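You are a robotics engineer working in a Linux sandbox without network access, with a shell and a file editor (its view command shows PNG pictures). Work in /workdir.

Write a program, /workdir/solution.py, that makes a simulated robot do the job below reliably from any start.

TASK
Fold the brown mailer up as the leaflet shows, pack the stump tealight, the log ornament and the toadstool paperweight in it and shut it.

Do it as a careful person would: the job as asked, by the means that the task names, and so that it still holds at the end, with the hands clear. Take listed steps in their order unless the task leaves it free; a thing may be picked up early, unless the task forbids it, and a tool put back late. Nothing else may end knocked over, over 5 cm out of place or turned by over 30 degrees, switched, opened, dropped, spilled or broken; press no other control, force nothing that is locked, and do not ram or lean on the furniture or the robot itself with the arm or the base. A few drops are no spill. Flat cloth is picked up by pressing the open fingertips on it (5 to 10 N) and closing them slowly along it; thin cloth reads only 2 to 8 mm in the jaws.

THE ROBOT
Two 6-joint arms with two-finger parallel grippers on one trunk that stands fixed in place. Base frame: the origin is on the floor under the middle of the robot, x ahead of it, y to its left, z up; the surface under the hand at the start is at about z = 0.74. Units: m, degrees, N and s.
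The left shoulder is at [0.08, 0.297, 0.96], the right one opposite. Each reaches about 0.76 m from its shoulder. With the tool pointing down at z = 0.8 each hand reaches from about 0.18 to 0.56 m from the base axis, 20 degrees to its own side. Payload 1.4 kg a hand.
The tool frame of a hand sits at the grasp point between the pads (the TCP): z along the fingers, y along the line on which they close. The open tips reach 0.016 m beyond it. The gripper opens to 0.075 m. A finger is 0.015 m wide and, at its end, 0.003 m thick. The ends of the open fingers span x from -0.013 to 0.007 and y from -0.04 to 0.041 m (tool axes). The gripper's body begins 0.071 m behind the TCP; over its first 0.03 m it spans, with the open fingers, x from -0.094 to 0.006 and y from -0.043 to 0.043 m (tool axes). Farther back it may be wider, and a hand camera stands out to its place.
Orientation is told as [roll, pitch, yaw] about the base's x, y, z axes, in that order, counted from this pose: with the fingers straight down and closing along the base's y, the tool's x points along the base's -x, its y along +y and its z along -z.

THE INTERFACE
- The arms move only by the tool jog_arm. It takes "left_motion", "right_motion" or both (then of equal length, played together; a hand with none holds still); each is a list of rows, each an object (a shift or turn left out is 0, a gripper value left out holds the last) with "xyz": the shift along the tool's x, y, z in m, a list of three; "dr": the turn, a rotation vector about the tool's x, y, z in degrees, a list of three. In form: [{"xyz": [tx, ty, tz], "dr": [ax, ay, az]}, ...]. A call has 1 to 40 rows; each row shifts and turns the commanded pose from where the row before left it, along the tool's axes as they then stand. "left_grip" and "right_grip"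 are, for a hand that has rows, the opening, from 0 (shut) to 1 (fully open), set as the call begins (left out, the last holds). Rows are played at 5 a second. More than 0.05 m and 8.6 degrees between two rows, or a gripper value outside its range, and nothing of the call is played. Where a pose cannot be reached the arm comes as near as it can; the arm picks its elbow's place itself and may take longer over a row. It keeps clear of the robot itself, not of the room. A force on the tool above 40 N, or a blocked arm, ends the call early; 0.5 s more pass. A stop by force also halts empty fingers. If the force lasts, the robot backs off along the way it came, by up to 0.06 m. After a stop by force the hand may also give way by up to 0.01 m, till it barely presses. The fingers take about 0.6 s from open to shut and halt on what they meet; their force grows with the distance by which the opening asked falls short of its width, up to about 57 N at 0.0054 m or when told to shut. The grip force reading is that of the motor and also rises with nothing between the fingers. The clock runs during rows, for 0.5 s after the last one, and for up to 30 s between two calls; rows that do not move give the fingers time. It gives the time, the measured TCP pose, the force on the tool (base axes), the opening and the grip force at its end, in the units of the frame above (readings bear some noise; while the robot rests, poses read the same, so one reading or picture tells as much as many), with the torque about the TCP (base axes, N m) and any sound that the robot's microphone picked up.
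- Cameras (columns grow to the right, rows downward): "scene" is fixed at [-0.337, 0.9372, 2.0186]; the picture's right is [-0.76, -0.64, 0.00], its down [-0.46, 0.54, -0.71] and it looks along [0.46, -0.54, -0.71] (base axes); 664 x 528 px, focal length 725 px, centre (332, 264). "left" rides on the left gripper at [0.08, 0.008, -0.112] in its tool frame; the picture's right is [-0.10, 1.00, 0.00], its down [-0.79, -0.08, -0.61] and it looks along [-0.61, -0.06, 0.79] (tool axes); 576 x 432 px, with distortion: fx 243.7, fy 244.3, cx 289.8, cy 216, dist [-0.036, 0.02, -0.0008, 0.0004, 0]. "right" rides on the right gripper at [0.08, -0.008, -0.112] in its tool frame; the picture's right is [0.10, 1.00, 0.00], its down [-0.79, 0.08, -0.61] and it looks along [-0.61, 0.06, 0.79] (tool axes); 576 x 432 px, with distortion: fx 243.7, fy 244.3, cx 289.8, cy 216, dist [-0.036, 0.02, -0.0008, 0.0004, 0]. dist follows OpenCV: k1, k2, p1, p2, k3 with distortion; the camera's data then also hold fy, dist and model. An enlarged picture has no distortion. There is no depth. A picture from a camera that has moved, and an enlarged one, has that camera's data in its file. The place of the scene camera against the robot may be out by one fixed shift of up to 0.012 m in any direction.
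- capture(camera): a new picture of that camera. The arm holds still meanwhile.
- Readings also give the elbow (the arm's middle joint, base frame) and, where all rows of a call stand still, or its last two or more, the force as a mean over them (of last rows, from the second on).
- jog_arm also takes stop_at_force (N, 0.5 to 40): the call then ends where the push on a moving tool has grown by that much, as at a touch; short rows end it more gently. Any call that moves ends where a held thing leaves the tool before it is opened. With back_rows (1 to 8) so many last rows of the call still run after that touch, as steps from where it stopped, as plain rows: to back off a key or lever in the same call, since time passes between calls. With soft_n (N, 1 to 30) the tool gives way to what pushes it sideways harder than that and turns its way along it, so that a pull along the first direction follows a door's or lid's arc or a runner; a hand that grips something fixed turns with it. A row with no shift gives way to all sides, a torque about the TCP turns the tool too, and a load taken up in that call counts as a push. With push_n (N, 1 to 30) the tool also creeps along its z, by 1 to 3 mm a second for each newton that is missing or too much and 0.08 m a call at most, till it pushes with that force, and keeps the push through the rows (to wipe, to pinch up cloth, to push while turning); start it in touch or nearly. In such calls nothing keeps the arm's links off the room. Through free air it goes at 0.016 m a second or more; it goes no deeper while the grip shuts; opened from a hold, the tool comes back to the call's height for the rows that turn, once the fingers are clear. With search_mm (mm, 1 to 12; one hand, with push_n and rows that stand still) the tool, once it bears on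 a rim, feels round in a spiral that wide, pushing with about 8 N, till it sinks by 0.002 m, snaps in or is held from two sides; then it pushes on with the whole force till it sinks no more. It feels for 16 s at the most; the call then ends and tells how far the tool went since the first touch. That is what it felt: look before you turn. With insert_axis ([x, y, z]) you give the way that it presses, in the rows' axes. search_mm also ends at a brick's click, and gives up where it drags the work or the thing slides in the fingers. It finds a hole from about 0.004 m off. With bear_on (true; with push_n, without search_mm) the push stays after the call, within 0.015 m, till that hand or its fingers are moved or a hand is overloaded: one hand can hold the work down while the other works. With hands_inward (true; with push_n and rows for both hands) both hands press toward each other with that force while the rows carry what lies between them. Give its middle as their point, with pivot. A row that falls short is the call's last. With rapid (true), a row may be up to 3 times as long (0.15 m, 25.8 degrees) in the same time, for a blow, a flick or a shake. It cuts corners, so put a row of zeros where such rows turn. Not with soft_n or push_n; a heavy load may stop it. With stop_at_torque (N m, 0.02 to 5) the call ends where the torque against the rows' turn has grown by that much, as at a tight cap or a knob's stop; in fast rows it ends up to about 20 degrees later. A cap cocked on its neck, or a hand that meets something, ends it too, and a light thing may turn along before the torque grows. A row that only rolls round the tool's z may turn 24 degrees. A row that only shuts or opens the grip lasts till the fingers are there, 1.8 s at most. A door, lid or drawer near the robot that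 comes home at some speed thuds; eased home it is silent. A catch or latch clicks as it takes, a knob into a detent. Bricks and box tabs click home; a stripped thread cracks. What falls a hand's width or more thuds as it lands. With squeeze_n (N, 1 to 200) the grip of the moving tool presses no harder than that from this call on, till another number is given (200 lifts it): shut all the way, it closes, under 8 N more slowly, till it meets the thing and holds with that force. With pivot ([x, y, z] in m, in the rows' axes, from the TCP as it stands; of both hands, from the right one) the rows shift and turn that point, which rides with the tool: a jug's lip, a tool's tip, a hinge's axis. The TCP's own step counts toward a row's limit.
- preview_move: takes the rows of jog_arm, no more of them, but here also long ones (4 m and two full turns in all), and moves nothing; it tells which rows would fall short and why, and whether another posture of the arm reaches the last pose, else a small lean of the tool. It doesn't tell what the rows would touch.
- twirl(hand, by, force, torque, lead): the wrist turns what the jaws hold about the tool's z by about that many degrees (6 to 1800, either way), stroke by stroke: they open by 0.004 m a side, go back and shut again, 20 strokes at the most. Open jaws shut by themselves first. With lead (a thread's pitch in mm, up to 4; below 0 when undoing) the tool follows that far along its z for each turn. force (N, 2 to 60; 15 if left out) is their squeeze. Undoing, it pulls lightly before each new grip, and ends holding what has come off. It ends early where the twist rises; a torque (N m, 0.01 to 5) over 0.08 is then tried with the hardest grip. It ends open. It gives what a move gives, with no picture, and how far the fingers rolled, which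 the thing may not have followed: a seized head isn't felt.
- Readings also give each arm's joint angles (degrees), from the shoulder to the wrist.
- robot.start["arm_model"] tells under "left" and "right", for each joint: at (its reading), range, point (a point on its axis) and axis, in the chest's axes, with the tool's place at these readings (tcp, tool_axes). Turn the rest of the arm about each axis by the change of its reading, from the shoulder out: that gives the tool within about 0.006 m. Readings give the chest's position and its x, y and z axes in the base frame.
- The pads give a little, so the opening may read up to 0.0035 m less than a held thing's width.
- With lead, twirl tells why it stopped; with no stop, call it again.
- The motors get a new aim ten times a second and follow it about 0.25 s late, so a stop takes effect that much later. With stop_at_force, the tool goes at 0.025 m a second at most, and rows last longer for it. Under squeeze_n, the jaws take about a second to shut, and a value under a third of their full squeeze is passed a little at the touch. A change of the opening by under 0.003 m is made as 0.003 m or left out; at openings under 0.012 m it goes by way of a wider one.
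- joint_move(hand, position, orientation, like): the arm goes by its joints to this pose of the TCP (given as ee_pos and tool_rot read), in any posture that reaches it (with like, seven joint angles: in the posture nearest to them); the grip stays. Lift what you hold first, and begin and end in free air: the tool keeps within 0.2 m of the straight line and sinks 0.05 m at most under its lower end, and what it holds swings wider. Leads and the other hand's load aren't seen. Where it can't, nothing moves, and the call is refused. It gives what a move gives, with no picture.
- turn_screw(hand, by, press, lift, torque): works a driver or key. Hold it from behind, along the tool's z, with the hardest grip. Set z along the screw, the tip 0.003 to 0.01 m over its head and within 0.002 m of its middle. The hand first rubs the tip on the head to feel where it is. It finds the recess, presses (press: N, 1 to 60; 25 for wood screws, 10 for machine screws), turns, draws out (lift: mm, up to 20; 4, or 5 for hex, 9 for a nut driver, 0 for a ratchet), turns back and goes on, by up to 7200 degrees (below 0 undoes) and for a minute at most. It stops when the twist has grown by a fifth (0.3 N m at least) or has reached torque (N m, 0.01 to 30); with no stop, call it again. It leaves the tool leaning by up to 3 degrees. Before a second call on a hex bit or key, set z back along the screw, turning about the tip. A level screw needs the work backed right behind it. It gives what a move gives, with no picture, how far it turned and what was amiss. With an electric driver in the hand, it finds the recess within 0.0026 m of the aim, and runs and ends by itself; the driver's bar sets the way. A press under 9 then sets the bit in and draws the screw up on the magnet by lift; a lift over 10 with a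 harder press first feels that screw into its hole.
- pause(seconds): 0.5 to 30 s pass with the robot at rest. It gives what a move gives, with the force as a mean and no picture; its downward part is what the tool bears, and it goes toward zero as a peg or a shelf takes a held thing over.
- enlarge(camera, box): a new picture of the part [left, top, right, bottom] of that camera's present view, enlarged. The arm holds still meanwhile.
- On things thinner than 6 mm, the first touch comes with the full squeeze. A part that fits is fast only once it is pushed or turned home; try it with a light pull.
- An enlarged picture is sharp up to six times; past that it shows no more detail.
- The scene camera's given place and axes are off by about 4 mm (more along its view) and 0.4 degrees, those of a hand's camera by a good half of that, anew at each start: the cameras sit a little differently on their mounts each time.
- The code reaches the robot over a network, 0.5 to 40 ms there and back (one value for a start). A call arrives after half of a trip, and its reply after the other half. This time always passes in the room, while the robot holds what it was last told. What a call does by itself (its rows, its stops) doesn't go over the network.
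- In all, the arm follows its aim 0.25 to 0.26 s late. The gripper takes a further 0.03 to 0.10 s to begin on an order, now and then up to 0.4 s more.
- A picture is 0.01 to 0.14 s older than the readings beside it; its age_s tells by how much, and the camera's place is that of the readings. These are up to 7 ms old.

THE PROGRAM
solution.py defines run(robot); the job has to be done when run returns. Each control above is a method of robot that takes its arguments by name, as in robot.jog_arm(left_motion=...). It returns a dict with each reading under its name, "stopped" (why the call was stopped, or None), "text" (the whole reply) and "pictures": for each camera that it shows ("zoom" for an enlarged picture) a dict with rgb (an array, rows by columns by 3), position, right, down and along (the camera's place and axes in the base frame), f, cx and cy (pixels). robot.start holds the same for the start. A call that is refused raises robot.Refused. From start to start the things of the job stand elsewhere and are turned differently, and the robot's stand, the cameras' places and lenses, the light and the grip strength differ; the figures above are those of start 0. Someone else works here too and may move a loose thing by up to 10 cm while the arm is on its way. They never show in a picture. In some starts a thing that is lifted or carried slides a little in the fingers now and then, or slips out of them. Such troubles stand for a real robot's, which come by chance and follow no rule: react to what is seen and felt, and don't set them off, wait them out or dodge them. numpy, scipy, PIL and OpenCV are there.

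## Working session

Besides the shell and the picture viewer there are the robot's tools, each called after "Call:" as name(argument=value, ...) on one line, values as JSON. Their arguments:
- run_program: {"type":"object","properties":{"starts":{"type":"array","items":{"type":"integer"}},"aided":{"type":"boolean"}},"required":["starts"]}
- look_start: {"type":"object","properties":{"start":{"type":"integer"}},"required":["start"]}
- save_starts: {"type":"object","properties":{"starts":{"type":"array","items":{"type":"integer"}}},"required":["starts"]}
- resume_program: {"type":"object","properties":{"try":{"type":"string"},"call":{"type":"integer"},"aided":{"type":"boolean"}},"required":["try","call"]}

Start 0 reads:
time: 0.0
left_ee_pos: [0.2975, 0.2592, 1.0203]
left_tool_rot: [-0.2, 0.1, 0.1]
left_contact_force: [-0.3, 1.1, -0.3]
left_moment: [0.01, 0.0, 0.02]
left_width: 0.0751
left_grasp_force: 0.2
left_joint angles: [8.1, 3.3, 0.0, 92.1, 84.7, 89.8, 8.2]
left_elbow: [0.0948, 0.295, 1.224]
right_ee_pos: [0.2735, -0.0186, 0.9519]
right_tool_rot: [0.0, -0.3, 0.2]
right_contact_force: [0.0, 0.0, -0.5]
right_moment: [-0.01, 0.02, 0.0]
right_width: 0.0751
right_grasp_force: 0.0
right_joint angles: [47.6, 24.2, 0.0, 81.4, 74.2, 90.3, 47.5]
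right_elbow: [0.1469, -0.2049, 1.2009]
chest position: [0.0, -0.0001, 0.9599]
chest axes: [[1.0, 0.0004, 0.0], [-0.0004, 1.0, 0.0], [0.0, 0.0, 1.0]]
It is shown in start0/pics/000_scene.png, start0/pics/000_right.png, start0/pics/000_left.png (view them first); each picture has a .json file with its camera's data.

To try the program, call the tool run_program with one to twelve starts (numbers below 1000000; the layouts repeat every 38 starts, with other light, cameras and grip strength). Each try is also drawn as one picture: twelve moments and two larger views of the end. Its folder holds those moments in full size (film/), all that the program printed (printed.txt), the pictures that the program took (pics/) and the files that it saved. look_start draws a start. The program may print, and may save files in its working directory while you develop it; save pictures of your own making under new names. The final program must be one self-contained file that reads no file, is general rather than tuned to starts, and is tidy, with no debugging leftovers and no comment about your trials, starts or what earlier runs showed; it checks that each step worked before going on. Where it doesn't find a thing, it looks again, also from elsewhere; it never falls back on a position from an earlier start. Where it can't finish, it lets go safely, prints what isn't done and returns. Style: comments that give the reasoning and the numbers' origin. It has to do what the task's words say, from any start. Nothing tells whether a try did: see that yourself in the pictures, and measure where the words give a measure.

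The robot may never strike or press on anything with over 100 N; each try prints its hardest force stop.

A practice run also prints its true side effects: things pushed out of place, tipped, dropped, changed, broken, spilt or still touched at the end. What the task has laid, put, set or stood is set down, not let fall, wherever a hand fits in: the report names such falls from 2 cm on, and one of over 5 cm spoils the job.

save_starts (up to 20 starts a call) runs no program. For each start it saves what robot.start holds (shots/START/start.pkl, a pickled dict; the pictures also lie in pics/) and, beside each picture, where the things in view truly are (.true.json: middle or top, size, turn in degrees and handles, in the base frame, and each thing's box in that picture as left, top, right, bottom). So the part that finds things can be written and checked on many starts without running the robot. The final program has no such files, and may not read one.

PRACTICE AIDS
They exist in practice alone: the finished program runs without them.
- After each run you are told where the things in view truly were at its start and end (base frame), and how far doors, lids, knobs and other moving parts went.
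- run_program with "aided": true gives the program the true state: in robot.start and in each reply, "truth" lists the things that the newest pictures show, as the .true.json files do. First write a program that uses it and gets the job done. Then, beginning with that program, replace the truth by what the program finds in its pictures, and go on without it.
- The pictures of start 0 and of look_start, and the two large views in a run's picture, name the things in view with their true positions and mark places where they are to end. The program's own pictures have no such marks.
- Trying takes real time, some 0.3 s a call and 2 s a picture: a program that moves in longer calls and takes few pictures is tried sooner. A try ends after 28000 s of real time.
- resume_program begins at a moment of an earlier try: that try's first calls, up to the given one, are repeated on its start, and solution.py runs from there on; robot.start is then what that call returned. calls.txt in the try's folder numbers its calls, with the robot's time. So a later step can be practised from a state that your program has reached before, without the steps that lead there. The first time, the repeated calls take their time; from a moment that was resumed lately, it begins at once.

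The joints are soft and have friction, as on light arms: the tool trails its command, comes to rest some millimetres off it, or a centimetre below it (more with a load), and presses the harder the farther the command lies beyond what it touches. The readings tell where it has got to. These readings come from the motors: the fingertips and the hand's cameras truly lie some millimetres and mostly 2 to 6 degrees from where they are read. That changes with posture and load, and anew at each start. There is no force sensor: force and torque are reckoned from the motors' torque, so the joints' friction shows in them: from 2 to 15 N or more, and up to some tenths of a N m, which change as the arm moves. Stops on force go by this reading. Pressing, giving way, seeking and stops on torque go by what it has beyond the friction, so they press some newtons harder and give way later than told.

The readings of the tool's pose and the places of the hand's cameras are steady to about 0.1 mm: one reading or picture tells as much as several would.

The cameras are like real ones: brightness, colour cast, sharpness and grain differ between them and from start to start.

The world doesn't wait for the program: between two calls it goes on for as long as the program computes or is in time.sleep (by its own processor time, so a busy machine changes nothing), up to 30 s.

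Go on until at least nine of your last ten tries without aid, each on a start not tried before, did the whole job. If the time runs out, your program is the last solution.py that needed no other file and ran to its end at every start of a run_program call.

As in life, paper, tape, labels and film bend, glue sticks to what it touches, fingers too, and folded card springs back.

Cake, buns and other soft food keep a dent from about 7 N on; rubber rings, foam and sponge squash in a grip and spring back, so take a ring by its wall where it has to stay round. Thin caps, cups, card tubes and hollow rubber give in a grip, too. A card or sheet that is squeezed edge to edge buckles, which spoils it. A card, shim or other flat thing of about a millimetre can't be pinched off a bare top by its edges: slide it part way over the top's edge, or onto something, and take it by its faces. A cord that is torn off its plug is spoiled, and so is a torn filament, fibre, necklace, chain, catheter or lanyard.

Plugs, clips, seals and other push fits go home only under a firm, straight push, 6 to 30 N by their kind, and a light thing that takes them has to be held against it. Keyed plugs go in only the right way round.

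```bash
cd /workdir; ls -laR . | head -50; cat start0/pics/*.json; nproc; free -g; python3 --version
```

```text
.:
total 16
drwxr-xr-x  4 agent agent 4096 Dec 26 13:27 .
drwxr-xr-x 22 root  root  4096 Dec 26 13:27 ..
drwxr-xr-x  2 agent agent 4096 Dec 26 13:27 pics
drwxr-xr-x  3 agent agent 4096 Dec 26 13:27 start0

./pics:
total 8
drwxr-xr-x 2 agent agent 4096 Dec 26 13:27 .
drwxr-xr-x 4 agent agent 4096 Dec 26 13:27 ..

./start0:
total 12
drwxr-xr-x 3 agent agent 4096 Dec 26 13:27 .
drwxr-xr-x 4 agent agent 4096 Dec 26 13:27 ..
drwxr-xr-x 2 agent agent 4096 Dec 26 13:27 pics

./start0/pics:
total 1200
drwxr-xr-x 2 agent agent   4096 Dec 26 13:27 .
drwxr-xr-x 3 agent agent   4096 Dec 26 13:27 ..
-rw-r--r-- 1 agent agent    276 Jan  1  1970 000_left.json
-rw-r--r-- 1 agent agent 369554 Jan  1  1970 000_left.png
-rw-r--r-- 1 agent agent    276 Jan  1  1970 000_right.json
-rw-r--r-- 1 agent agent 301419 Jan  1  1970 000_right.png
-rw-r--r-- 1 agent agent    198 Jan  1  1970 000_scene.json
-rw-r--r-- 1 agent agent 531157 Jan  1  1970 000_scene.png
{"position": [0.2182, 0.2676, 1.1318], "right": [0.0957, 0.9954, -0.0048], "down": [0.7885, -0.0729, 0.6107], "along": [0.6076, -0.0622, -0.7919], "f": 243.7, "cx": 289.8, "cy": 216.0, "fy": 244.3, "dist": [-0.036, 0.02, -0.0008, 0.0004, 0], "model": "radial", "age_s": 0.112}{"position": [0.1935, -0.0266, 1.0635], "right": [-0.1005, 0.9949, -0.0012], "down": [0.7836, 0.0799, 0.6161], "along": [0.6131, 0.0609, -0.7876], "f": 243.7, "cx": 289.8, "cy": 216.0, "fy": 244.3, "dist": [-0.036, 0.02, -0.0008, 0.0004, 0], "model": "radial", "age_s": 0.105}{"position": [-0.337, 0.9372, 2.0186], "right": [-0.7647, -0.6444, 0.0], "down": [-0.4554, 0.5404, -0.7076], "along": [0.456, -0.5411, -0.7066], "f": 725.3, "cx": 332.0, "cy": 264.0, "age_s":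 0.092}2
               total        used        free      shared  buff/cache   available
Mem:               3           0           3           0           0           3
Swap:              0           0           0
Python 3.13.15
```

View /workdir/start0/pics/000_scene.png

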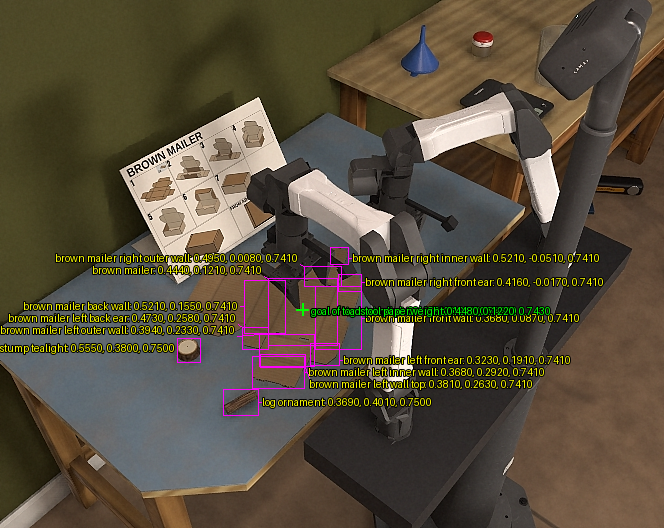

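View /workdir/start0/pics/000_right.png

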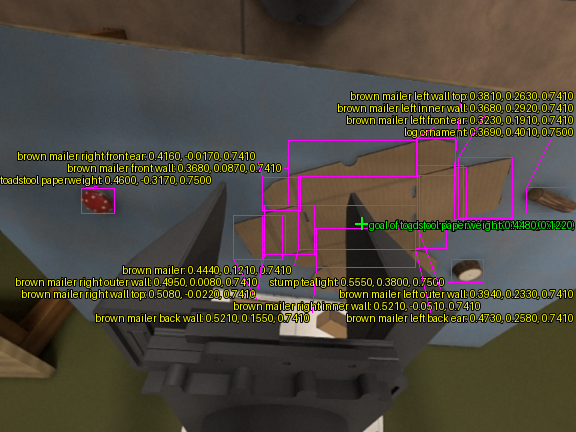

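View /workdir/start0/pics/000_left.png

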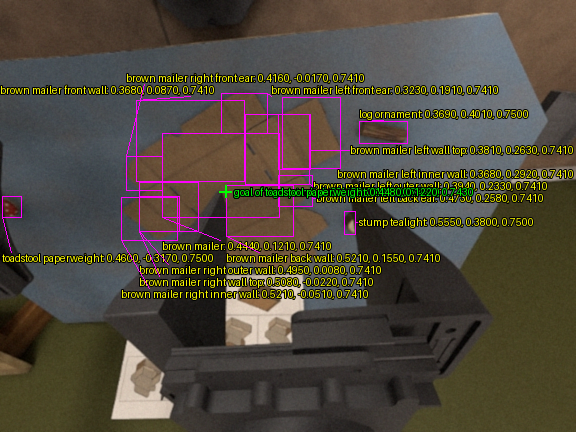

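Call:
save_starts(starts=[0,1,2,3,4,5,6,7,8,9,10,11,12,13,14,15,16,17,18,19])

```text
shots/0: start.pkl, pics/000_scene.true.json, pics/000_right.true.json, pics/000_left.true.json
shots/1: start.pkl, pics/000_scene.true.json, pics/000_right.true.json, pics/000_left.true.json
shots/2: start.pkl, pics/000_scene.true.json, pics/000_right.true.json, pics/000_left.true.json
shots/3: start.pkl, pics/000_scene.true.json, pics/000_right.true.json, pics/000_left.true.json
shots/4: start.pkl, pics/000_scene.true.json, pics/000_right.true.json, pics/000_left.true.json
shots/5: start.pkl, pics/000_scene.true.json, pics/000_right.true.json, pics/000_left.true.json
shots/6: start.pkl, pics/000_scene.true.json, pics/000_right.true.json, pics/000_left.true.json
shots/7: start.pkl, pics/000_scene.true.json, pics/000_right.true.json, pics/000_left.true.json
shots/8: start.pkl, pics/000_scene.true.json, pics/000_right.true.json, pics/000_left.true.json
shots/9: start.pkl, pics/000_scene.true.json, pics/000_right.true.json, pics/000_left.true.json
shots/10: start.pkl, pics/000_scene.true.json, pics/000_right.true.json, pics/000_left.true.json
shots/11: start.pkl, pics/000_scene.true.json, pics/000_right.true.json, pics/000_left.true.json
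shots/12: start.pkl, pics/000_scene.true.json, pics/000_right.true.json, pics/000_left.true.json
shots/13: start.pkl, pics/000_scene.true.json, pics/000_right.true.json, pics/000_left.true.json
shots/14: start.pkl, pics/000_scene.true.json, pics/000_right.true.json, pics/000_left.true.json
shots/15: start.pkl, pics/000_scene.true.json, pics/000_right.true.json, pics/000_left.true.json
shots/16: start.pkl, pics/000_scene.true.json, pics/000_right.true.json, pics/000_left.true.json
shots/17: start.pkl, pics/000_scene.true.json, pics/000_right.true.json, pics/000_left.true.json
shots/18: start.pkl, pics/000_scene.true.json, pics/000_right.true.json, pics/000_left.true.json
shots/19: start.pkl, pics/000_scene.true.json, pics/000_right.true.json, pics/000_left.true.json
```

Call:
save_starts(starts=[20,21,22,23,24,25,26,27,28,29,30,31,32,33,34,35,36,37])

```text
shots/20: start.pkl, pics/000_scene.true.json, pics/000_right.true.json, pics/000_left.true.json
shots/21: start.pkl, pics/000_scene.true.json, pics/000_right.true.json, pics/000_left.true.json
shots/22: start.pkl, pics/000_scene.true.json, pics/000_right.true.json, pics/000_left.true.json
shots/23: start.pkl, pics/000_scene.true.json, pics/000_right.true.json, pics/000_left.true.json
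shots/24: start.pkl, pics/000_scene.true.json, pics/000_right.true.json, pics/000_left.true.json
shots/25: start.pkl, pics/000_scene.true.json, pics/000_right.true.json, pics/000_left.true.json
shots/26: start.pkl, pics/000_scene.true.json, pics/000_right.true.json, pics/000_left.true.json
shots/27: start.pkl, pics/000_scene.true.json, pics/000_right.true.json, pics/000_left.true.json
shots/28: start.pkl, pics/000_scene.true.json, pics/000_right.true.json, pics/000_left.true.json
shots/29: start.pkl, pics/000_scene.true.json, pics/000_right.true.json, pics/000_left.true.json
shots/30: start.pkl, pics/000_scene.true.json, pics/000_right.true.json, pics/000_left.true.json
shots/31: start.pkl, pics/000_scene.true.json, pics/000_right.true.json, pics/000_left.true.json
shots/32: start.pkl, pics/000_scene.true.json, pics/000_right.true.json, pics/000_left.true.json
shots/33: start.pkl, pics/000_scene.true.json, pics/000_right.true.json, pics/000_left.true.json
shots/34: start.pkl, pics/000_scene.true.json, pics/000_right.true.json, pics/000_left.true.json
shots/35: start.pkl, pics/000_scene.true.json, pics/000_right.true.json, pics/000_left.true.json
shots/36: start.pkl, pics/000_scene.true.json, pics/000_right.true.json, pics/000_left.true.json
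shots/37: start.pkl, pics/000_scene.true.json, pics/000_right.true.json, pics/000_left.true.json
```

```bash
cd /workdir; ls shots/0 shots/0/pics; cat shots/0/pics/000_scene.true.json; echo; cat shots/0/pics/000_left.true.json; python3 -c "
import pickle
s=pickle.load(open('shots/0/start.pkl','rb'))
for k,v in s.items():
    if k=='pictures':
        for c,p in v.items(): print(c,{a:(b if a!='rgb' else b.shape) for a,b in p.items()})
    else: print(k,':',v)
"; pip list 2>/dev/null
```

```text
shots/0:
pics
start.pkl

shots/0/pics:
000_left.json
000_left.png
000_left.true.json
000_right.json
000_right.png
000_right.true.json
000_scene.json
000_scene.png
000_scene.true.json
{"time_s": 0.0, "things": [{"name": "brown mailer", "centre": [0.444, 0.121, 0.741], "size": [0.186, 0.108, 0.003], "yaw": -66.0, "tilt": 0, "foot_top_z": [0.74, 0.743], "box": [268, 278, 337, 345]}, {"name": "stump tealight", "centre": [0.555, 0.38, 0.75], "size": [0.051, 0.051, 0.02], "yaw": -37.0, "tilt": 0, "foot_top_z": [0.74, 0.76], "box": [177, 338, 200, 362]}, {"name": "brown mailer inside", "top": [0.448, 0.122, 0.743], "size": [0.142, 0.081], "yaw": -66.0}, {"name": "log ornament", "centre": [0.369, 0.401, 0.75], "size": [0.07, 0.021, 0.02], "yaw": -105.0, "tilt": 0, "foot_top_z": [0.74, 0.76], "box": [223, 389, 258, 415]}, {"name": "toadstool paperweight", "centre": [0.46, -0.317, 0.75], "size": [0.046, 0.045, 0.02], "yaw": 6.0, "tilt": 0, "foot_top_z": [0.74, 0.76]}, {"name": "brown mailer front wall", "centre": [0.368, 0.087, 0.741], "moves": "turns", "axis": [-0.41, 0.91, 0.0], "pivot": [0.395, 0.099, 0.741], "now": 0.0, "shut_open": [90.0, 0.0], "box": [315, 286, 361, 349]}, {"name": "brown mailer right front ear", "centre": [0.416, -0.017, 0.741], "handles": [[0.427, -0.032, 0.741]],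 "moves": "turns", "axis": [-0.91, -0.41, 0.0], "pivot": [0.404, 0.004, 0.741], "now": -0.0, "shut_open": [90.0, 0.0], "box": [338, 274, 361, 291]}, {"name": "brown mailer left front ear", "centre": [0.323, 0.191, 0.741], "handles": [[0.319, 0.209, 0.741]], "moves": "turns", "axis": [0.91, 0.41, 0.0], "pivot": [0.331, 0.168, 0.741], "now": -0.0, "shut_open": [90.0, 0.0], "box": [310, 343, 339, 365]}, {"name": "brown mailer left inner wall", "centre": [0.368, 0.292, 0.741], "handles": [[0.359, 0.312, 0.741]], "moves": "turns", "axis": [0.91, 0.41, 0.0], "pivot": [0.379, 0.266, 0.741], "now": 0.0, "shut_open": [90.0, 0.0], "box": [252, 356, 304, 388]}, {"name": "brown mailer left wall top", "centre": [0.381, 0.263, 0.741], "moves": "turns", "axis": [0.91, 0.41, 0.0], "pivot": [0.382, 0.26, 0.741], "now": 0.0, "shut_open": [90.0, 0.0], "box": [260, 354, 305, 367]}, {"name": "brown mailer left outer wall", "centre": [0.394, 0.233, 0.741], "moves": "turns", "axis": [0.91, 0.41, 0.0], "pivot": [0.406, 0.206, 0.741], "now": -0.0, "shut_open": [90.0, 0.0], "box": [259, 334, 314, 366]}, {"name": "brown mailer right outer wall", "centre": [0.495, 0.008, 0.741], "moves": "turns", "axis": [-0.91, -0.41, 0.0], "pivot": [0.483, 0.036, 0.741], "now": -0.0, "shut_open": [90.0, 0.0], "box": [304, 266, 341, 286]}, {"name": "brown mailer right wall top", "centre": [0.508, -0.022, 0.741], "moves": "turns", "axis": [-0.91, -0.41, 0.0], "pivot": [0.507, -0.018, 0.741], "now": 0.0, "shut_open": [90.0, 0.0]}, {"name": "brown mailer right inner wall", "centre": [0.521, -0.051, 0.741], "handles": [[0.53, -0.07, 0.741]], "moves": "turns", "axis": [-0.91, -0.41, 0.0], "pivot": [0.509, -0.025, 0.741], "now": 0.0, "shut_open": [90.0, 0.0], "box": [330, 247, 348, 264]}, {"name": "brown mailer left back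 ear", "centre": [0.473, 0.258, 0.741], "handles": [[0.462, 0.273, 0.741]], "moves": "turns", "axis": [0.91, 0.41, 0.0], "pivot": [0.485, 0.237, 0.741], "now": 0.0, "shut_open": [90.0, 0.0], "box": [242, 327, 268, 349]}, {"name": "brown mailer back wall", "centre": [0.521, 0.155, 0.741], "moves": "turns", "axis": [0.41, -0.91, 0.0], "pivot": [0.494, 0.143, 0.741], "now": -0.0, "shut_open": [90.0, 0.0], "box": [244, 280, 285, 333]}]}
{"time_s": 0.0, "things": [{"name": "brown mailer", "centre": [0.444, 0.121, 0.741], "size": [0.186, 0.108, 0.003], "yaw": -66.0, "tilt": 0, "foot_top_z": [0.74, 0.743], "box": [162, 133, 279, 217]}, {"name": "stump tealight", "centre": [0.555, 0.38, 0.75], "size": [0.051, 0.051, 0.02], "yaw": -37.0, "tilt": 0, "foot_top_z": [0.74, 0.76], "box": [344, 211, 355, 234]}, {"name": "brown mailer inside", "top": [0.448, 0.122, 0.743], "size": [0.142, 0.081], "yaw": -66.0}, {"name": "log ornament", "centre": [0.369, 0.401, 0.75], "size": [0.07, 0.021, 0.02], "yaw": -105.0, "tilt": 0, "foot_top_z": [0.74, 0.76], "box": [359, 121, 407, 143]}, {"name": "toadstool paperweight", "centre": [0.46, -0.317, 0.75], "size": [0.046, 0.045, 0.02], "yaw": 6.0, "tilt": 0, "foot_top_z": [0.74, 0.76], "box": [2, 196, 21, 217]}, {"name": "brown mailer front wall", "centre": [0.368, 0.087, 0.741], "moves": "turns", "axis": [-0.41, 0.91, 0.0], "pivot": [0.395, 0.099, 0.741], "now": 0.0, "shut_open": [90.0, 0.0], "box": [136, 100, 244, 181]}, {"name": "brown mailer right front ear", "centre": [0.416, -0.017, 0.741], "handles": [[0.427, -0.032, 0.741]], "moves": "turns", "axis": [-0.91, -0.41, 0.0], "pivot": [0.404, 0.004, 0.741], "now": -0.0, "shut_open": [90.0, 0.0], "box": [126, 156, 162, 190]}, {"name": "brown mailer left front ear", "centre": [0.323, 0.191, 0.741],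 "handles": [[0.319, 0.209, 0.741]], "moves": "turns", "axis": [0.91, 0.41, 0.0], "pivot": [0.331, 0.168, 0.741], "now": -0.0, "shut_open": [90.0, 0.0], "box": [221, 93, 267, 133]}, {"name": "brown mailer left inner wall", "centre": [0.368, 0.292, 0.741], "handles": [[0.359, 0.312, 0.741]], "moves": "turns", "axis": [0.91, 0.41, 0.0], "pivot": [0.379, 0.266, 0.741], "now": 0.0, "shut_open": [90.0, 0.0], "box": [282, 97, 340, 168]}, {"name": "brown mailer left wall top", "centre": [0.381, 0.263, 0.741], "moves": "turns", "axis": [0.91, 0.41, 0.0], "pivot": [0.382, 0.26, 0.741], "now": 0.0, "shut_open": [90.0, 0.0], "box": [278, 114, 310, 169]}, {"name": "brown mailer left outer wall", "centre": [0.394, 0.233, 0.741], "moves": "turns", "axis": [0.91, 0.41, 0.0], "pivot": [0.406, 0.206, 0.741], "now": -0.0, "shut_open": [90.0, 0.0], "box": [245, 114, 309, 184]}, {"name": "brown mailer right outer wall", "centre": [0.495, 0.008, 0.741], "moves": "turns", "axis": [-0.91, -0.41, 0.0], "pivot": [0.483, 0.036, 0.741], "now": -0.0, "shut_open": [90.0, 0.0], "box": [139, 182, 198, 231]}, {"name": "brown mailer right wall top", "centre": [0.508, -0.022, 0.741], "moves": "turns", "axis": [-0.91, -0.41, 0.0], "pivot": [0.507, -0.018, 0.741], "now": 0.0, "shut_open": [90.0, 0.0], "box": [139, 196, 179, 231]}, {"name": "brown mailer right inner wall", "centre": [0.521, -0.051, 0.741], "handles": [[0.53, -0.07, 0.741]], "moves": "turns", "axis": [-0.91, -0.41, 0.0], "pivot": [0.509, -0.025, 0.741], "now": 0.0, "shut_open": [90.0, 0.0], "box": [121, 197, 177, 240]}, {"name": "brown mailer left back ear", "centre": [0.473, 0.258, 0.741], "handles": [[0.462, 0.273, 0.741]], "moves": "turns", "axis": [0.91, 0.41, 0.0], "pivot": [0.485, 0.237, 0.741], "now": 0.0, "shut_open": [90.0, 0.0], "box":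 [278, 175, 312, 206]}, {"name": "brown mailer back wall", "centre": [0.521, 0.155, 0.741], "moves": "turns", "axis": [0.41, -0.91, 0.0], "pivot": [0.494, 0.143, 0.741], "now": -0.0, "shut_open": [90.0, 0.0], "box": [226, 185, 293, 236]}]}stopped : None
text : time: 0.0
left_ee_pos: [0.2975, 0.2592, 1.0203]
left_tool_rot: [-0.2, 0.1, 0.1]
left_contact_force: [-0.3, 1.1, -0.3]
left_moment: [0.01, 0.0, 0.02]
left_width: 0.0751
left_grasp_force: 0.2
left_joint angles: [8.1, 3.3, 0.0, 92.1, 84.7, 89.8, 8.2]
left_elbow: [0.0948, 0.295, 1.224]
right_ee_pos: [0.2735, -0.0186, 0.9519]
right_tool_rot: [0.0, -0.3, 0.2]
right_contact_force: [0.0, 0.0, -0.5]
right_moment: [-0.01, 0.02, 0.0]
right_width: 0.0751
right_grasp_force: 0.0
right_joint angles: [47.6, 24.2, 0.0, 81.4, 74.2, 90.3, 47.5]
right_elbow: [0.1469, -0.2049, 1.2009]
chest position: [0.0, -0.0001, 0.9599]
chest axes: [[1.0, 0.0004, 0.0], [-0.0004, 1.0, 0.0], [0.0, 0.0, 1.0]]
time : 0.0
left_ee_pos : [0.2975, 0.2592, 1.0203]
left_tool_rot : [-0.2, 0.1, 0.1]
left_contact_force : [-0.3, 1.1, -0.3]
left_moment : [0.01, 0.0, 0.02]
left_width : 0.0751
left_grasp_force : 0.2
left_joint angles : [8.1, 3.3, 0.0, 92.1, 84.7, 89.8, 8.2]
left_elbow : [0.0948, 0.295, 1.224]
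right_ee_pos : [0.2735, -0.0186, 0.9519]
right_tool_rot : [0.0, -0.3, 0.2]
right_contact_force : [0.0, 0.0, -0.5]
right_moment : [-0.01, 0.02, 0.0]
right_width : 0.0751
right_grasp_force : 0.0
right_joint angles : [47.6, 24.2, 0.0, 81.4, 74.2, 90.3, 47.5]
right_elbow : [0.1469, -0.2049, 1.2009]
chest position : [0.0, -0.0001, 0.9599]
chest axes : [[1.0, 0.0004, 0.0], [-0.0004, 1.0, 0.0], [0.0, 0.0, 1.0]]
scene {'position': array([-0.337 ,  0.9372,  2.0186]), 'right': array([-0.7647, -0.6444,  0.    ]), 'down': array([-0.4554,  0.5404, -0.7076]), 'along': array([ 0.456 , -0.5411, -0.7066]), 'f': 725.3, 'cx': 332.0, 'cy': 264.0, 'age_s': 0.092, 'rgb': (528, 664, 3)}
right {'position': array([ 0.1935, -0.0266,  1.0635]), 'right': array([-0.1005,  0.9949, -0.0012]), 'down': array([0.7836, 0.0799, 0.6161]), 'along': array([ 0.6131,  0.0609, -0.7876]), 'f': 243.7, 'cx': 289.8, 'cy': 216.0, 'fy': 244.3, 'dist': array([-0.036 ,  0.02  , -0.0008,  0.0004,  0.    ]), 'model': 'radial', 'age_s': 0.105, 'rgb': (432, 576, 3)}
left {'position': array([0.2182, 0.2676, 1.1318]), 'right': array([ 0.0957,  0.9954, -0.0048]), 'down': array([ 0.7885, -0.0729,  0.6107]), 'along': array([ 0.6076, -0.0622, -0.7919]), 'f': 243.7, 'cx': 289.8, 'cy': 216.0, 'fy': 244.3, 'dist': array([-0.036 ,  0.02  , -0.0008,  0.0004,  0.    ]), 'model': 'radial', 'age_s': 0.112, 'rgb': (432, 576, 3)}
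arm_model : {'left': {'at': [8.13, 3.28, 0.0, 92.08, 84.68, 89.75, 8.21], 'range': [[-148.0, 173.0], [-88.0, 118.0], [0.0, 0.0], [2.0, 175.0], [-88.0, 88.0], [2.0, 178.0], [-118.0, 118.0]], 'point': [[0.06, 0.3, -0.0409], [0.0798, 0.2971, 0.0], [0.0798, 0.2971, 0.0], [0.0947, 0.295, 0.2636], [0.3418, 0.2597, 0.3004], [0.3808, 0.2542, 0.2264], [0.3417, 0.2596, 0.1911]], 'axis': [[0.0, 0.0, -1.0], [0.1415, 0.9899, 0.0], [0.0, 0.0, 0.0], [0.1415, 0.9899, 0.0], [0.1415, 0.9899, 0.0], [0.9899, -0.1415, -0.0008], [0.0014, 0.0042, 1.0]], 'slides': [False, False, False, False, False, False, False], 'tcp': [0.2975, 0.259, 0.0602], 'tool_axes': [[-1.0, -0.0014, 0.0014], [-0.0014, 1.0, -0.0042], [-0.0014, -0.0042, -1.0]]}, 'right': {'at': [47.64, 24.23, 0.0, 81.4, 74.15, 90.27, 47.49], 'range': [[-148.0, 173.0], [-88.0, 118.0], [0.0, 0.0], [2.0, 175.0], [-88.0, 88.0], [2.0, 178.0], [-118.0, 118.0]], 'point': [[0.06, -0.3, -0.0409], [0.0735, -0.2852, 0.0], [0.0735, -0.2852, 0.0], [0.1465, -0.2051, 0.2407], [0.3163, -0.0189, 0.2325], [0.3431, 0.0105, 0.1587], [0.3167, -0.0187, 0.1232]], 'axis': [[0.0, 0.0, 1.0], [-0.739, 0.6738, 0.0], [0.0, 0.0, 0.0], [-0.739, 0.6738, 0.0], [-0.739, 0.6738, 0.0], [-0.6738, -0.7389, -0.0038], [0.006, -0.0003, -1.0]], 'slides': [False, False, False, False, False, False, False], 'tcp': [0.2735, -0.0188, -0.008], 'tool_axes': [[-1.0, -0.0026, -0.006], [-0.0026, 1.0, -0.0004], [0.006, -0.0003, -1.0]]}}
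```

```bash
cd /workdir; mkdir -p v; cat > sheet.py <<'E'
import pickle,sys,numpy as np,cv2
def load(s): return pickle.load(open(f'shots/{s}/start.pkl','rb'))
if __name__=='__main__':
    ims=[]
    for s in range(38):
        im=load(s)['pictures']['scene']['rgb'].copy()
        cv2.putText(im,str(s),(10,40),0,1.2,(255,255,0),2)
        ims.append(im)
    for k in range(0,38,6):
        t=ims[k:k+6]
        while len(t)<6: t.append(np.zeros_like(ims[0]))
        cv2.imwrite(f'v/scenes{k//6}.png',np.vstack([np.hstack(t[:3]),np.hstack(t[3:])])[:,:,::-1])
E
python3 sheet.py
python3 - <<'E'
import json,glob
for s in range(38):
    d={}
    for c in ['scene','left','right']:
        for t in json.load(open(f'/workdir/shots/{s}/pics/000_{c}.true.json'))['things']:
            d[t['name']]=t
    m=d.get('brown mailer')
    print(s,[ (n,t['centre'],t['size'],t['yaw']) for n,t in d.items() if 'size' in t and 'centre' in t])
E
```

```text
0 [('brown mailer', [0.444, 0.121, 0.741], [0.186, 0.108, 0.003], -66.0), ('stump tealight', [0.555, 0.38, 0.75], [0.051, 0.051, 0.02], -37.0), ('log ornament', [0.369, 0.401, 0.75], [0.07, 0.021, 0.02], -105.0), ('toadstool paperweight', [0.46, -0.317, 0.75], [0.046, 0.045, 0.02], 6.0)]
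1 [('brown mailer', [0.456, 0.078, 0.741], [0.186, 0.108, 0.003], -111.0), ('stump tealight', [0.373, 0.433, 0.75], [0.051, 0.051, 0.02], 106.0), ('log ornament', [0.462, 0.455, 0.75], [0.07, 0.021, 0.02], 41.0), ('toadstool paperweight', [0.452, -0.186, 0.75], [0.046, 0.045, 0.02], -81.0)]
2 [('brown mailer', [0.54, -0.048, 0.741], [0.186, 0.108, 0.003], 108.0), ('stump tealight', [0.37, 0.099, 0.75], [0.051, 0.051, 0.02], -112.0), ('log ornament', [0.362, 0.329, 0.75], [0.07, 0.021, 0.02], 146.0), ('toadstool paperweight', [0.458, -0.311, 0.75], [0.046, 0.045, 0.02], -72.0)]
3 [('brown mailer', [0.379, -0.12, 0.741], [0.186, 0.108, 0.003], -118.0), ('stump tealight', [0.267, 0.058, 0.75], [0.051, 0.051, 0.02], 12.0), ('log ornament', [0.314, 0.325, 0.75], [0.07, 0.021, 0.02], 37.0), ('toadstool paperweight', [0.33, -0.46, 0.75], [0.046, 0.045, 0.02], -46.0)]
4 [('brown mailer', [0.323, 0.085, 0.741], [0.186, 0.108, 0.003], -30.0), ('stump tealight', [0.328, 0.381, 0.75], [0.051, 0.051, 0.02], 111.0), ('log ornament', [0.242, 0.309, 0.75], [0.07, 0.021, 0.02], 117.0), ('toadstool paperweight', [0.321, -0.295, 0.75], [0.046, 0.045, 0.02], -4.0)]
5 [('brown mailer', [0.431, 0.027, 0.741], [0.186, 0.108, 0.003], -107.0), ('stump tealight', [0.391, 0.279, 0.75], [0.051, 0.051, 0.02], -1.0), ('log ornament', [0.63, 0.201, 0.75], [0.07, 0.021, 0.02], -147.0), ('toadstool paperweight', [0.419, -0.331, 0.75], [0.046, 0.045, 0.02], -12.0)]
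6 [('brown mailer', [0.319, -0.148, 0.741], [0.186, 0.108, 0.003], -53.0), ('stump tealight', [0.359, 0.133, 0.75], [0.051, 0.051, 0.02], -81.0), ('log ornament', [0.292, 0.24, 0.75], [0.07, 0.021, 0.02], -110.0), ('toadstool paperweight', [0.267, -0.382, 0.75], [0.046, 0.045, 0.02], 165.0)]
7 [('brown mailer', [0.275, 0.159, 0.741], [0.186, 0.108, 0.003], -118.0), ('stump tealight', [0.494, 0.328, 0.75], [0.051, 0.051, 0.02], -33.0), ('log ornament', [0.381, 0.455, 0.75], [0.07, 0.021, 0.02], -158.0), ('toadstool paperweight', [0.313, -0.093, 0.75], [0.046, 0.045, 0.02], 3.0)]
8 [('brown mailer', [0.365, 0.035, 0.741], [0.186, 0.108, 0.003], -84.0), ('stump tealight', [0.314, 0.386, 0.75], [0.051, 0.051, 0.02], 125.0), ('log ornament', [0.247, 0.288, 0.75], [0.07, 0.021, 0.02], 57.0), ('toadstool paperweight', [0.338, -0.29, 0.75], [0.046, 0.045, 0.02], -94.0)]
9 [('brown mailer', [0.374, 0.022, 0.741], [0.186, 0.108, 0.003], -131.0), ('stump tealight', [0.456, 0.319, 0.75], [0.051, 0.051, 0.02], 77.0), ('log ornament', [0.303, 0.261, 0.75], [0.07, 0.021, 0.02], -134.0), ('toadstool paperweight', [0.421, -0.309, 0.75], [0.046, 0.045, 0.02], -55.0)]
10 [('brown mailer', [0.339, 0.117, 0.741], [0.186, 0.108, 0.003], -109.0), ('stump tealight', [0.455, 0.406, 0.75], [0.051, 0.051, 0.02], -11.0), ('log ornament', [0.63, 0.299, 0.75], [0.07, 0.021, 0.02], -104.0), ('toadstool paperweight', [0.478, -0.321, 0.75], [0.046, 0.045, 0.02], 94.0)]
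11 [('brown mailer', [0.406, 0.141, 0.741], [0.186, 0.108, 0.003], -96.0), ('stump tealight', [0.398, 0.418, 0.75], [0.051, 0.051, 0.02], 173.0), ('log ornament', [0.296, 0.422, 0.75], [0.07, 0.021, 0.02], 9.0), ('toadstool paperweight', [0.433, -0.268, 0.75], [0.046, 0.045, 0.02], -55.0)]
12 [('brown mailer', [0.416, -0.058, 0.741], [0.186, 0.108, 0.003], 55.0), ('stump tealight', [0.376, 0.252, 0.75], [0.051, 0.051, 0.02], -164.0), ('log ornament', [0.497, 0.338, 0.75], [0.07, 0.021, 0.02], 62.0), ('toadstool paperweight', [0.51, -0.246, 0.75], [0.046, 0.045, 0.02], -157.0), ('resin scale', [0.38, -0.77, 0.887], [0.17, 0.22, 0.018], -90.0)]
13 [('brown mailer', [0.343, 0.092, 0.741], [0.186, 0.108, 0.003], -70.0), ('stump tealight', [0.36, 0.417, 0.75], [0.051, 0.051, 0.02], -131.0), ('log ornament', [0.468, 0.428, 0.75], [0.07, 0.021, 0.02], 35.0), ('toadstool paperweight', [0.555, -0.131, 0.75], [0.046, 0.045, 0.02], 172.0)]
14 [('brown mailer', [0.548, 0.044, 0.741], [0.186, 0.108, 0.003], 70.0), ('stump tealight', [0.544, 0.369, 0.75], [0.051, 0.051, 0.02], -152.0), ('log ornament', [0.372, 0.307, 0.75], [0.07, 0.021, 0.02], 126.0), ('toadstool paperweight', [0.481, -0.236, 0.75], [0.046, 0.045, 0.02], 169.0)]
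15 [('brown mailer', [0.475, 0.193, 0.741], [0.186, 0.108, 0.003], -102.0), ('stump tealight', [0.489, 0.47, 0.75], [0.051, 0.051, 0.02], -13.0), ('log ornament', [0.513, 0.558, 0.75], [0.07, 0.021, 0.02], 96.0), ('toadstool paperweight', [0.595, -0.112, 0.75], [0.046, 0.045, 0.02], 138.0)]
16 [('brown mailer', [0.343, -0.022, 0.741], [0.186, 0.108, 0.003], -115.0), ('stump tealight', [0.64, 0.332, 0.75], [0.051, 0.051, 0.02], 115.0), ('log ornament', [0.489, 0.305, 0.75], [0.07, 0.021, 0.02], 101.0), ('toadstool paperweight', [0.455, -0.301, 0.75], [0.046, 0.045, 0.02], -48.0)]
17 [('brown mailer', [0.407, 0.131, 0.741], [0.186, 0.108, 0.003], 176.0), ('stump tealight', [0.396, 0.418, 0.75], [0.051, 0.051, 0.02], 46.0), ('log ornament', [0.639, 0.258, 0.75], [0.07, 0.021, 0.02], -26.0), ('toadstool paperweight', [0.38, -0.246, 0.75], [0.046, 0.045, 0.02], -32.0)]
18 [('brown mailer', [0.336, 0.093, 0.741], [0.186, 0.108, 0.003], -68.0), ('stump tealight', [0.264, 0.384, 0.75], [0.051, 0.051, 0.02], 44.0), ('log ornament', [0.285, 0.511, 0.75], [0.07, 0.021, 0.02], -51.0), ('toadstool paperweight', [0.238, -0.148, 0.75], [0.046, 0.045, 0.02], 179.0)]
19 [('brown mailer', [0.323, -0.065, 0.741], [0.186, 0.108, 0.003], -18.0), ('stump tealight', [0.444, 0.26, 0.75], [0.051, 0.051, 0.02], 160.0), ('log ornament', [0.253, 0.433, 0.75], [0.07, 0.021, 0.02], -161.0), ('toadstool paperweight', [0.469, -0.253, 0.75], [0.046, 0.045, 0.02], -12.0)]
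20 [('brown mailer', [0.405, 0.087, 0.741], [0.186, 0.108, 0.003], -84.0), ('stump tealight', [0.617, 0.336, 0.75], [0.051, 0.051, 0.02], -89.0), ('log ornament', [0.492, 0.313, 0.75], [0.07, 0.021, 0.02], 100.0), ('toadstool paperweight', [0.406, -0.281, 0.75], [0.046, 0.045, 0.02], 74.0)]
21 [('brown mailer', [0.415, 0.024, 0.741], [0.186, 0.108, 0.003], -123.0), ('stump tealight', [0.536, 0.416, 0.75], [0.051, 0.051, 0.02], 27.0), ('log ornament', [0.568, 0.273, 0.75], [0.07, 0.021, 0.02], 153.0), ('toadstool paperweight', [0.391, -0.319, 0.75], [0.046, 0.045, 0.02], -21.0)]
22 [('brown mailer', [0.407, 0.004, 0.741], [0.186, 0.108, 0.003], -101.0), ('stump tealight', [0.324, 0.222, 0.75], [0.051, 0.051, 0.02], 47.0), ('log ornament', [0.447, 0.277, 0.75], [0.07, 0.021, 0.02], -112.0), ('toadstool paperweight', [0.598, -0.297, 0.75], [0.046, 0.045, 0.02], -25.0)]
23 [('brown mailer', [0.426, 0.035, 0.741], [0.186, 0.108, 0.003], 128.0), ('stump tealight', [0.337, 0.428, 0.75], [0.051, 0.051, 0.02], -67.0), ('log ornament', [0.417, 0.252, 0.75], [0.07, 0.021, 0.02], -47.0), ('toadstool paperweight', [0.31, -0.329, 0.75], [0.046, 0.045, 0.02], 170.0), ('resin scale', [0.38, -0.77, 0.887], [0.17, 0.22, 0.018], -90.0)]
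24 [('brown mailer', [0.289, 0.087, 0.741], [0.186, 0.108, 0.003], -91.0), ('stump tealight', [0.28, 0.397, 0.75], [0.051, 0.051, 0.02], 168.0), ('log ornament', [0.458, 0.357, 0.75], [0.07, 0.021, 0.02], 166.0), ('toadstool paperweight', [0.502, -0.192, 0.75], [0.046, 0.045, 0.02], -151.0)]
25 [('brown mailer', [0.375, 0.024, 0.741], [0.186, 0.108, 0.003], -74.0), ('stump tealight', [0.395, 0.351, 0.75], [0.051, 0.051, 0.02], 171.0), ('log ornament', [0.594, 0.3, 0.75], [0.07, 0.021, 0.02], 91.0), ('toadstool paperweight', [0.539, -0.203, 0.75], [0.046, 0.045, 0.02], -149.0), ('resin scale', [0.38, -0.72, 0.887], [0.17, 0.22, 0.018], -90.0)]
26 [('brown mailer', [0.385, 0.05, 0.741], [0.186, 0.108, 0.003], -97.0), ('stump tealight', [0.339, 0.505, 0.75], [0.051, 0.051, 0.02], -36.0), ('log ornament', [0.329, 0.342, 0.75], [0.07, 0.021, 0.02], -90.0), ('toadstool paperweight', [0.46, -0.2, 0.75], [0.046, 0.045, 0.02], 174.0), ('resin scale', [0.43, -0.67, 0.887], [0.17, 0.22, 0.018], -90.0)]
27 [('brown mailer', [0.35, 0.102, 0.741], [0.186, 0.108, 0.003], -80.0), ('stump tealight', [0.568, 0.289, 0.75], [0.051, 0.051, 0.02], -173.0), ('log ornament', [0.376, 0.467, 0.75], [0.07, 0.021, 0.02], 124.0), ('toadstool paperweight', [0.473, -0.163, 0.75], [0.046, 0.045, 0.02], -138.0)]
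28 [('brown mailer', [0.481, 0.062, 0.741], [0.186, 0.108, 0.003], -60.0), ('stump tealight', [0.449, 0.503, 0.75], [0.051, 0.051, 0.02], -50.0), ('log ornament', [0.366, 0.322, 0.75], [0.07, 0.021, 0.02], -38.0), ('toadstool paperweight', [0.414, -0.226, 0.75], [0.046, 0.045, 0.02], -53.0)]
29 [('brown mailer', [0.401, -0.056, 0.741], [0.186, 0.108, 0.003], -80.0), ('stump tealight', [0.538, 0.193, 0.75], [0.051, 0.051, 0.02], -144.0), ('log ornament', [0.516, 0.333, 0.75], [0.07, 0.021, 0.02], -136.0), ('toadstool paperweight', [0.597, -0.314, 0.75], [0.046, 0.045, 0.02], -68.0)]
30 [('brown mailer', [0.455, 0.011, 0.741], [0.186, 0.108, 0.003], -68.0), ('stump tealight', [0.458, 0.375, 0.75], [0.051, 0.051, 0.02], 141.0), ('log ornament', [0.628, 0.319, 0.75], [0.07, 0.021, 0.02], 9.0), ('toadstool paperweight', [0.419, -0.224, 0.75], [0.046, 0.045, 0.02], 82.0)]
31 [('brown mailer', [0.568, -0.049, 0.741], [0.186, 0.108, 0.003], 106.0), ('stump tealight', [0.609, 0.499, 0.75], [0.051, 0.051, 0.02], -7.0), ('log ornament', [0.501, 0.439, 0.75], [0.07, 0.021, 0.02], 71.0), ('toadstool paperweight', [0.503, -0.292, 0.75], [0.046, 0.045, 0.02], 154.0)]
32 [('brown mailer', [0.447, 0.039, 0.741], [0.186, 0.108, 0.003], 24.0), ('stump tealight', [0.404, 0.362, 0.75], [0.051, 0.051, 0.02], 43.0), ('log ornament', [0.491, 0.398, 0.75], [0.07, 0.021, 0.02], -55.0), ('toadstool paperweight', [0.363, -0.155, 0.75], [0.046, 0.045, 0.02], -134.0)]
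33 [('brown mailer', [0.298, -0.093, 0.741], [0.186, 0.108, 0.003], -82.0), ('stump tealight', [0.362, 0.397, 0.75], [0.051, 0.051, 0.02], 108.0), ('log ornament', [0.243, 0.233, 0.75], [0.07, 0.021, 0.02], -168.0), ('toadstool paperweight', [0.488, -0.28, 0.75], [0.046, 0.045, 0.02], -67.0)]
34 [('brown mailer', [0.386, -0.025, 0.741], [0.186, 0.108, 0.003], 74.0), ('stump tealight', [0.261, 0.418, 0.75], [0.051, 0.051, 0.02], -98.0), ('log ornament', [0.481, 0.246, 0.75], [0.07, 0.021, 0.02], 140.0), ('toadstool paperweight', [0.308, -0.333, 0.75], [0.046, 0.045, 0.02], 98.0)]
35 [('brown mailer', [0.392, 0.073, 0.741], [0.186, 0.108, 0.003], -35.0), ('stump tealight', [0.305, 0.376, 0.75], [0.051, 0.051, 0.02], -89.0), ('log ornament', [0.356, 0.514, 0.75], [0.07, 0.021, 0.02], -166.0), ('toadstool paperweight', [0.296, -0.272, 0.75], [0.046, 0.045, 0.02], -147.0)]
36 [('brown mailer', [0.349, -0.084, 0.741], [0.186, 0.108, 0.003], -101.0), ('stump tealight', [0.309, 0.179, 0.75], [0.051, 0.051, 0.02], 81.0), ('log ornament', [0.49, 0.219, 0.75], [0.07, 0.021, 0.02], -157.0), ('toadstool paperweight', [0.407, -0.386, 0.75], [0.046, 0.045, 0.02], -55.0)]
37 [('brown mailer', [0.472, 0.135, 0.741], [0.186, 0.108, 0.003], -149.0), ('stump tealight', [0.623, 0.387, 0.75], [0.051, 0.051, 0.02], -166.0), ('log ornament', [0.358, 0.314, 0.75], [0.07, 0.021, 0.02], -39.0), ('toadstool paperweight', [0.476, -0.168, 0.75], [0.046, 0.045, 0.02], -41.0)]
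```

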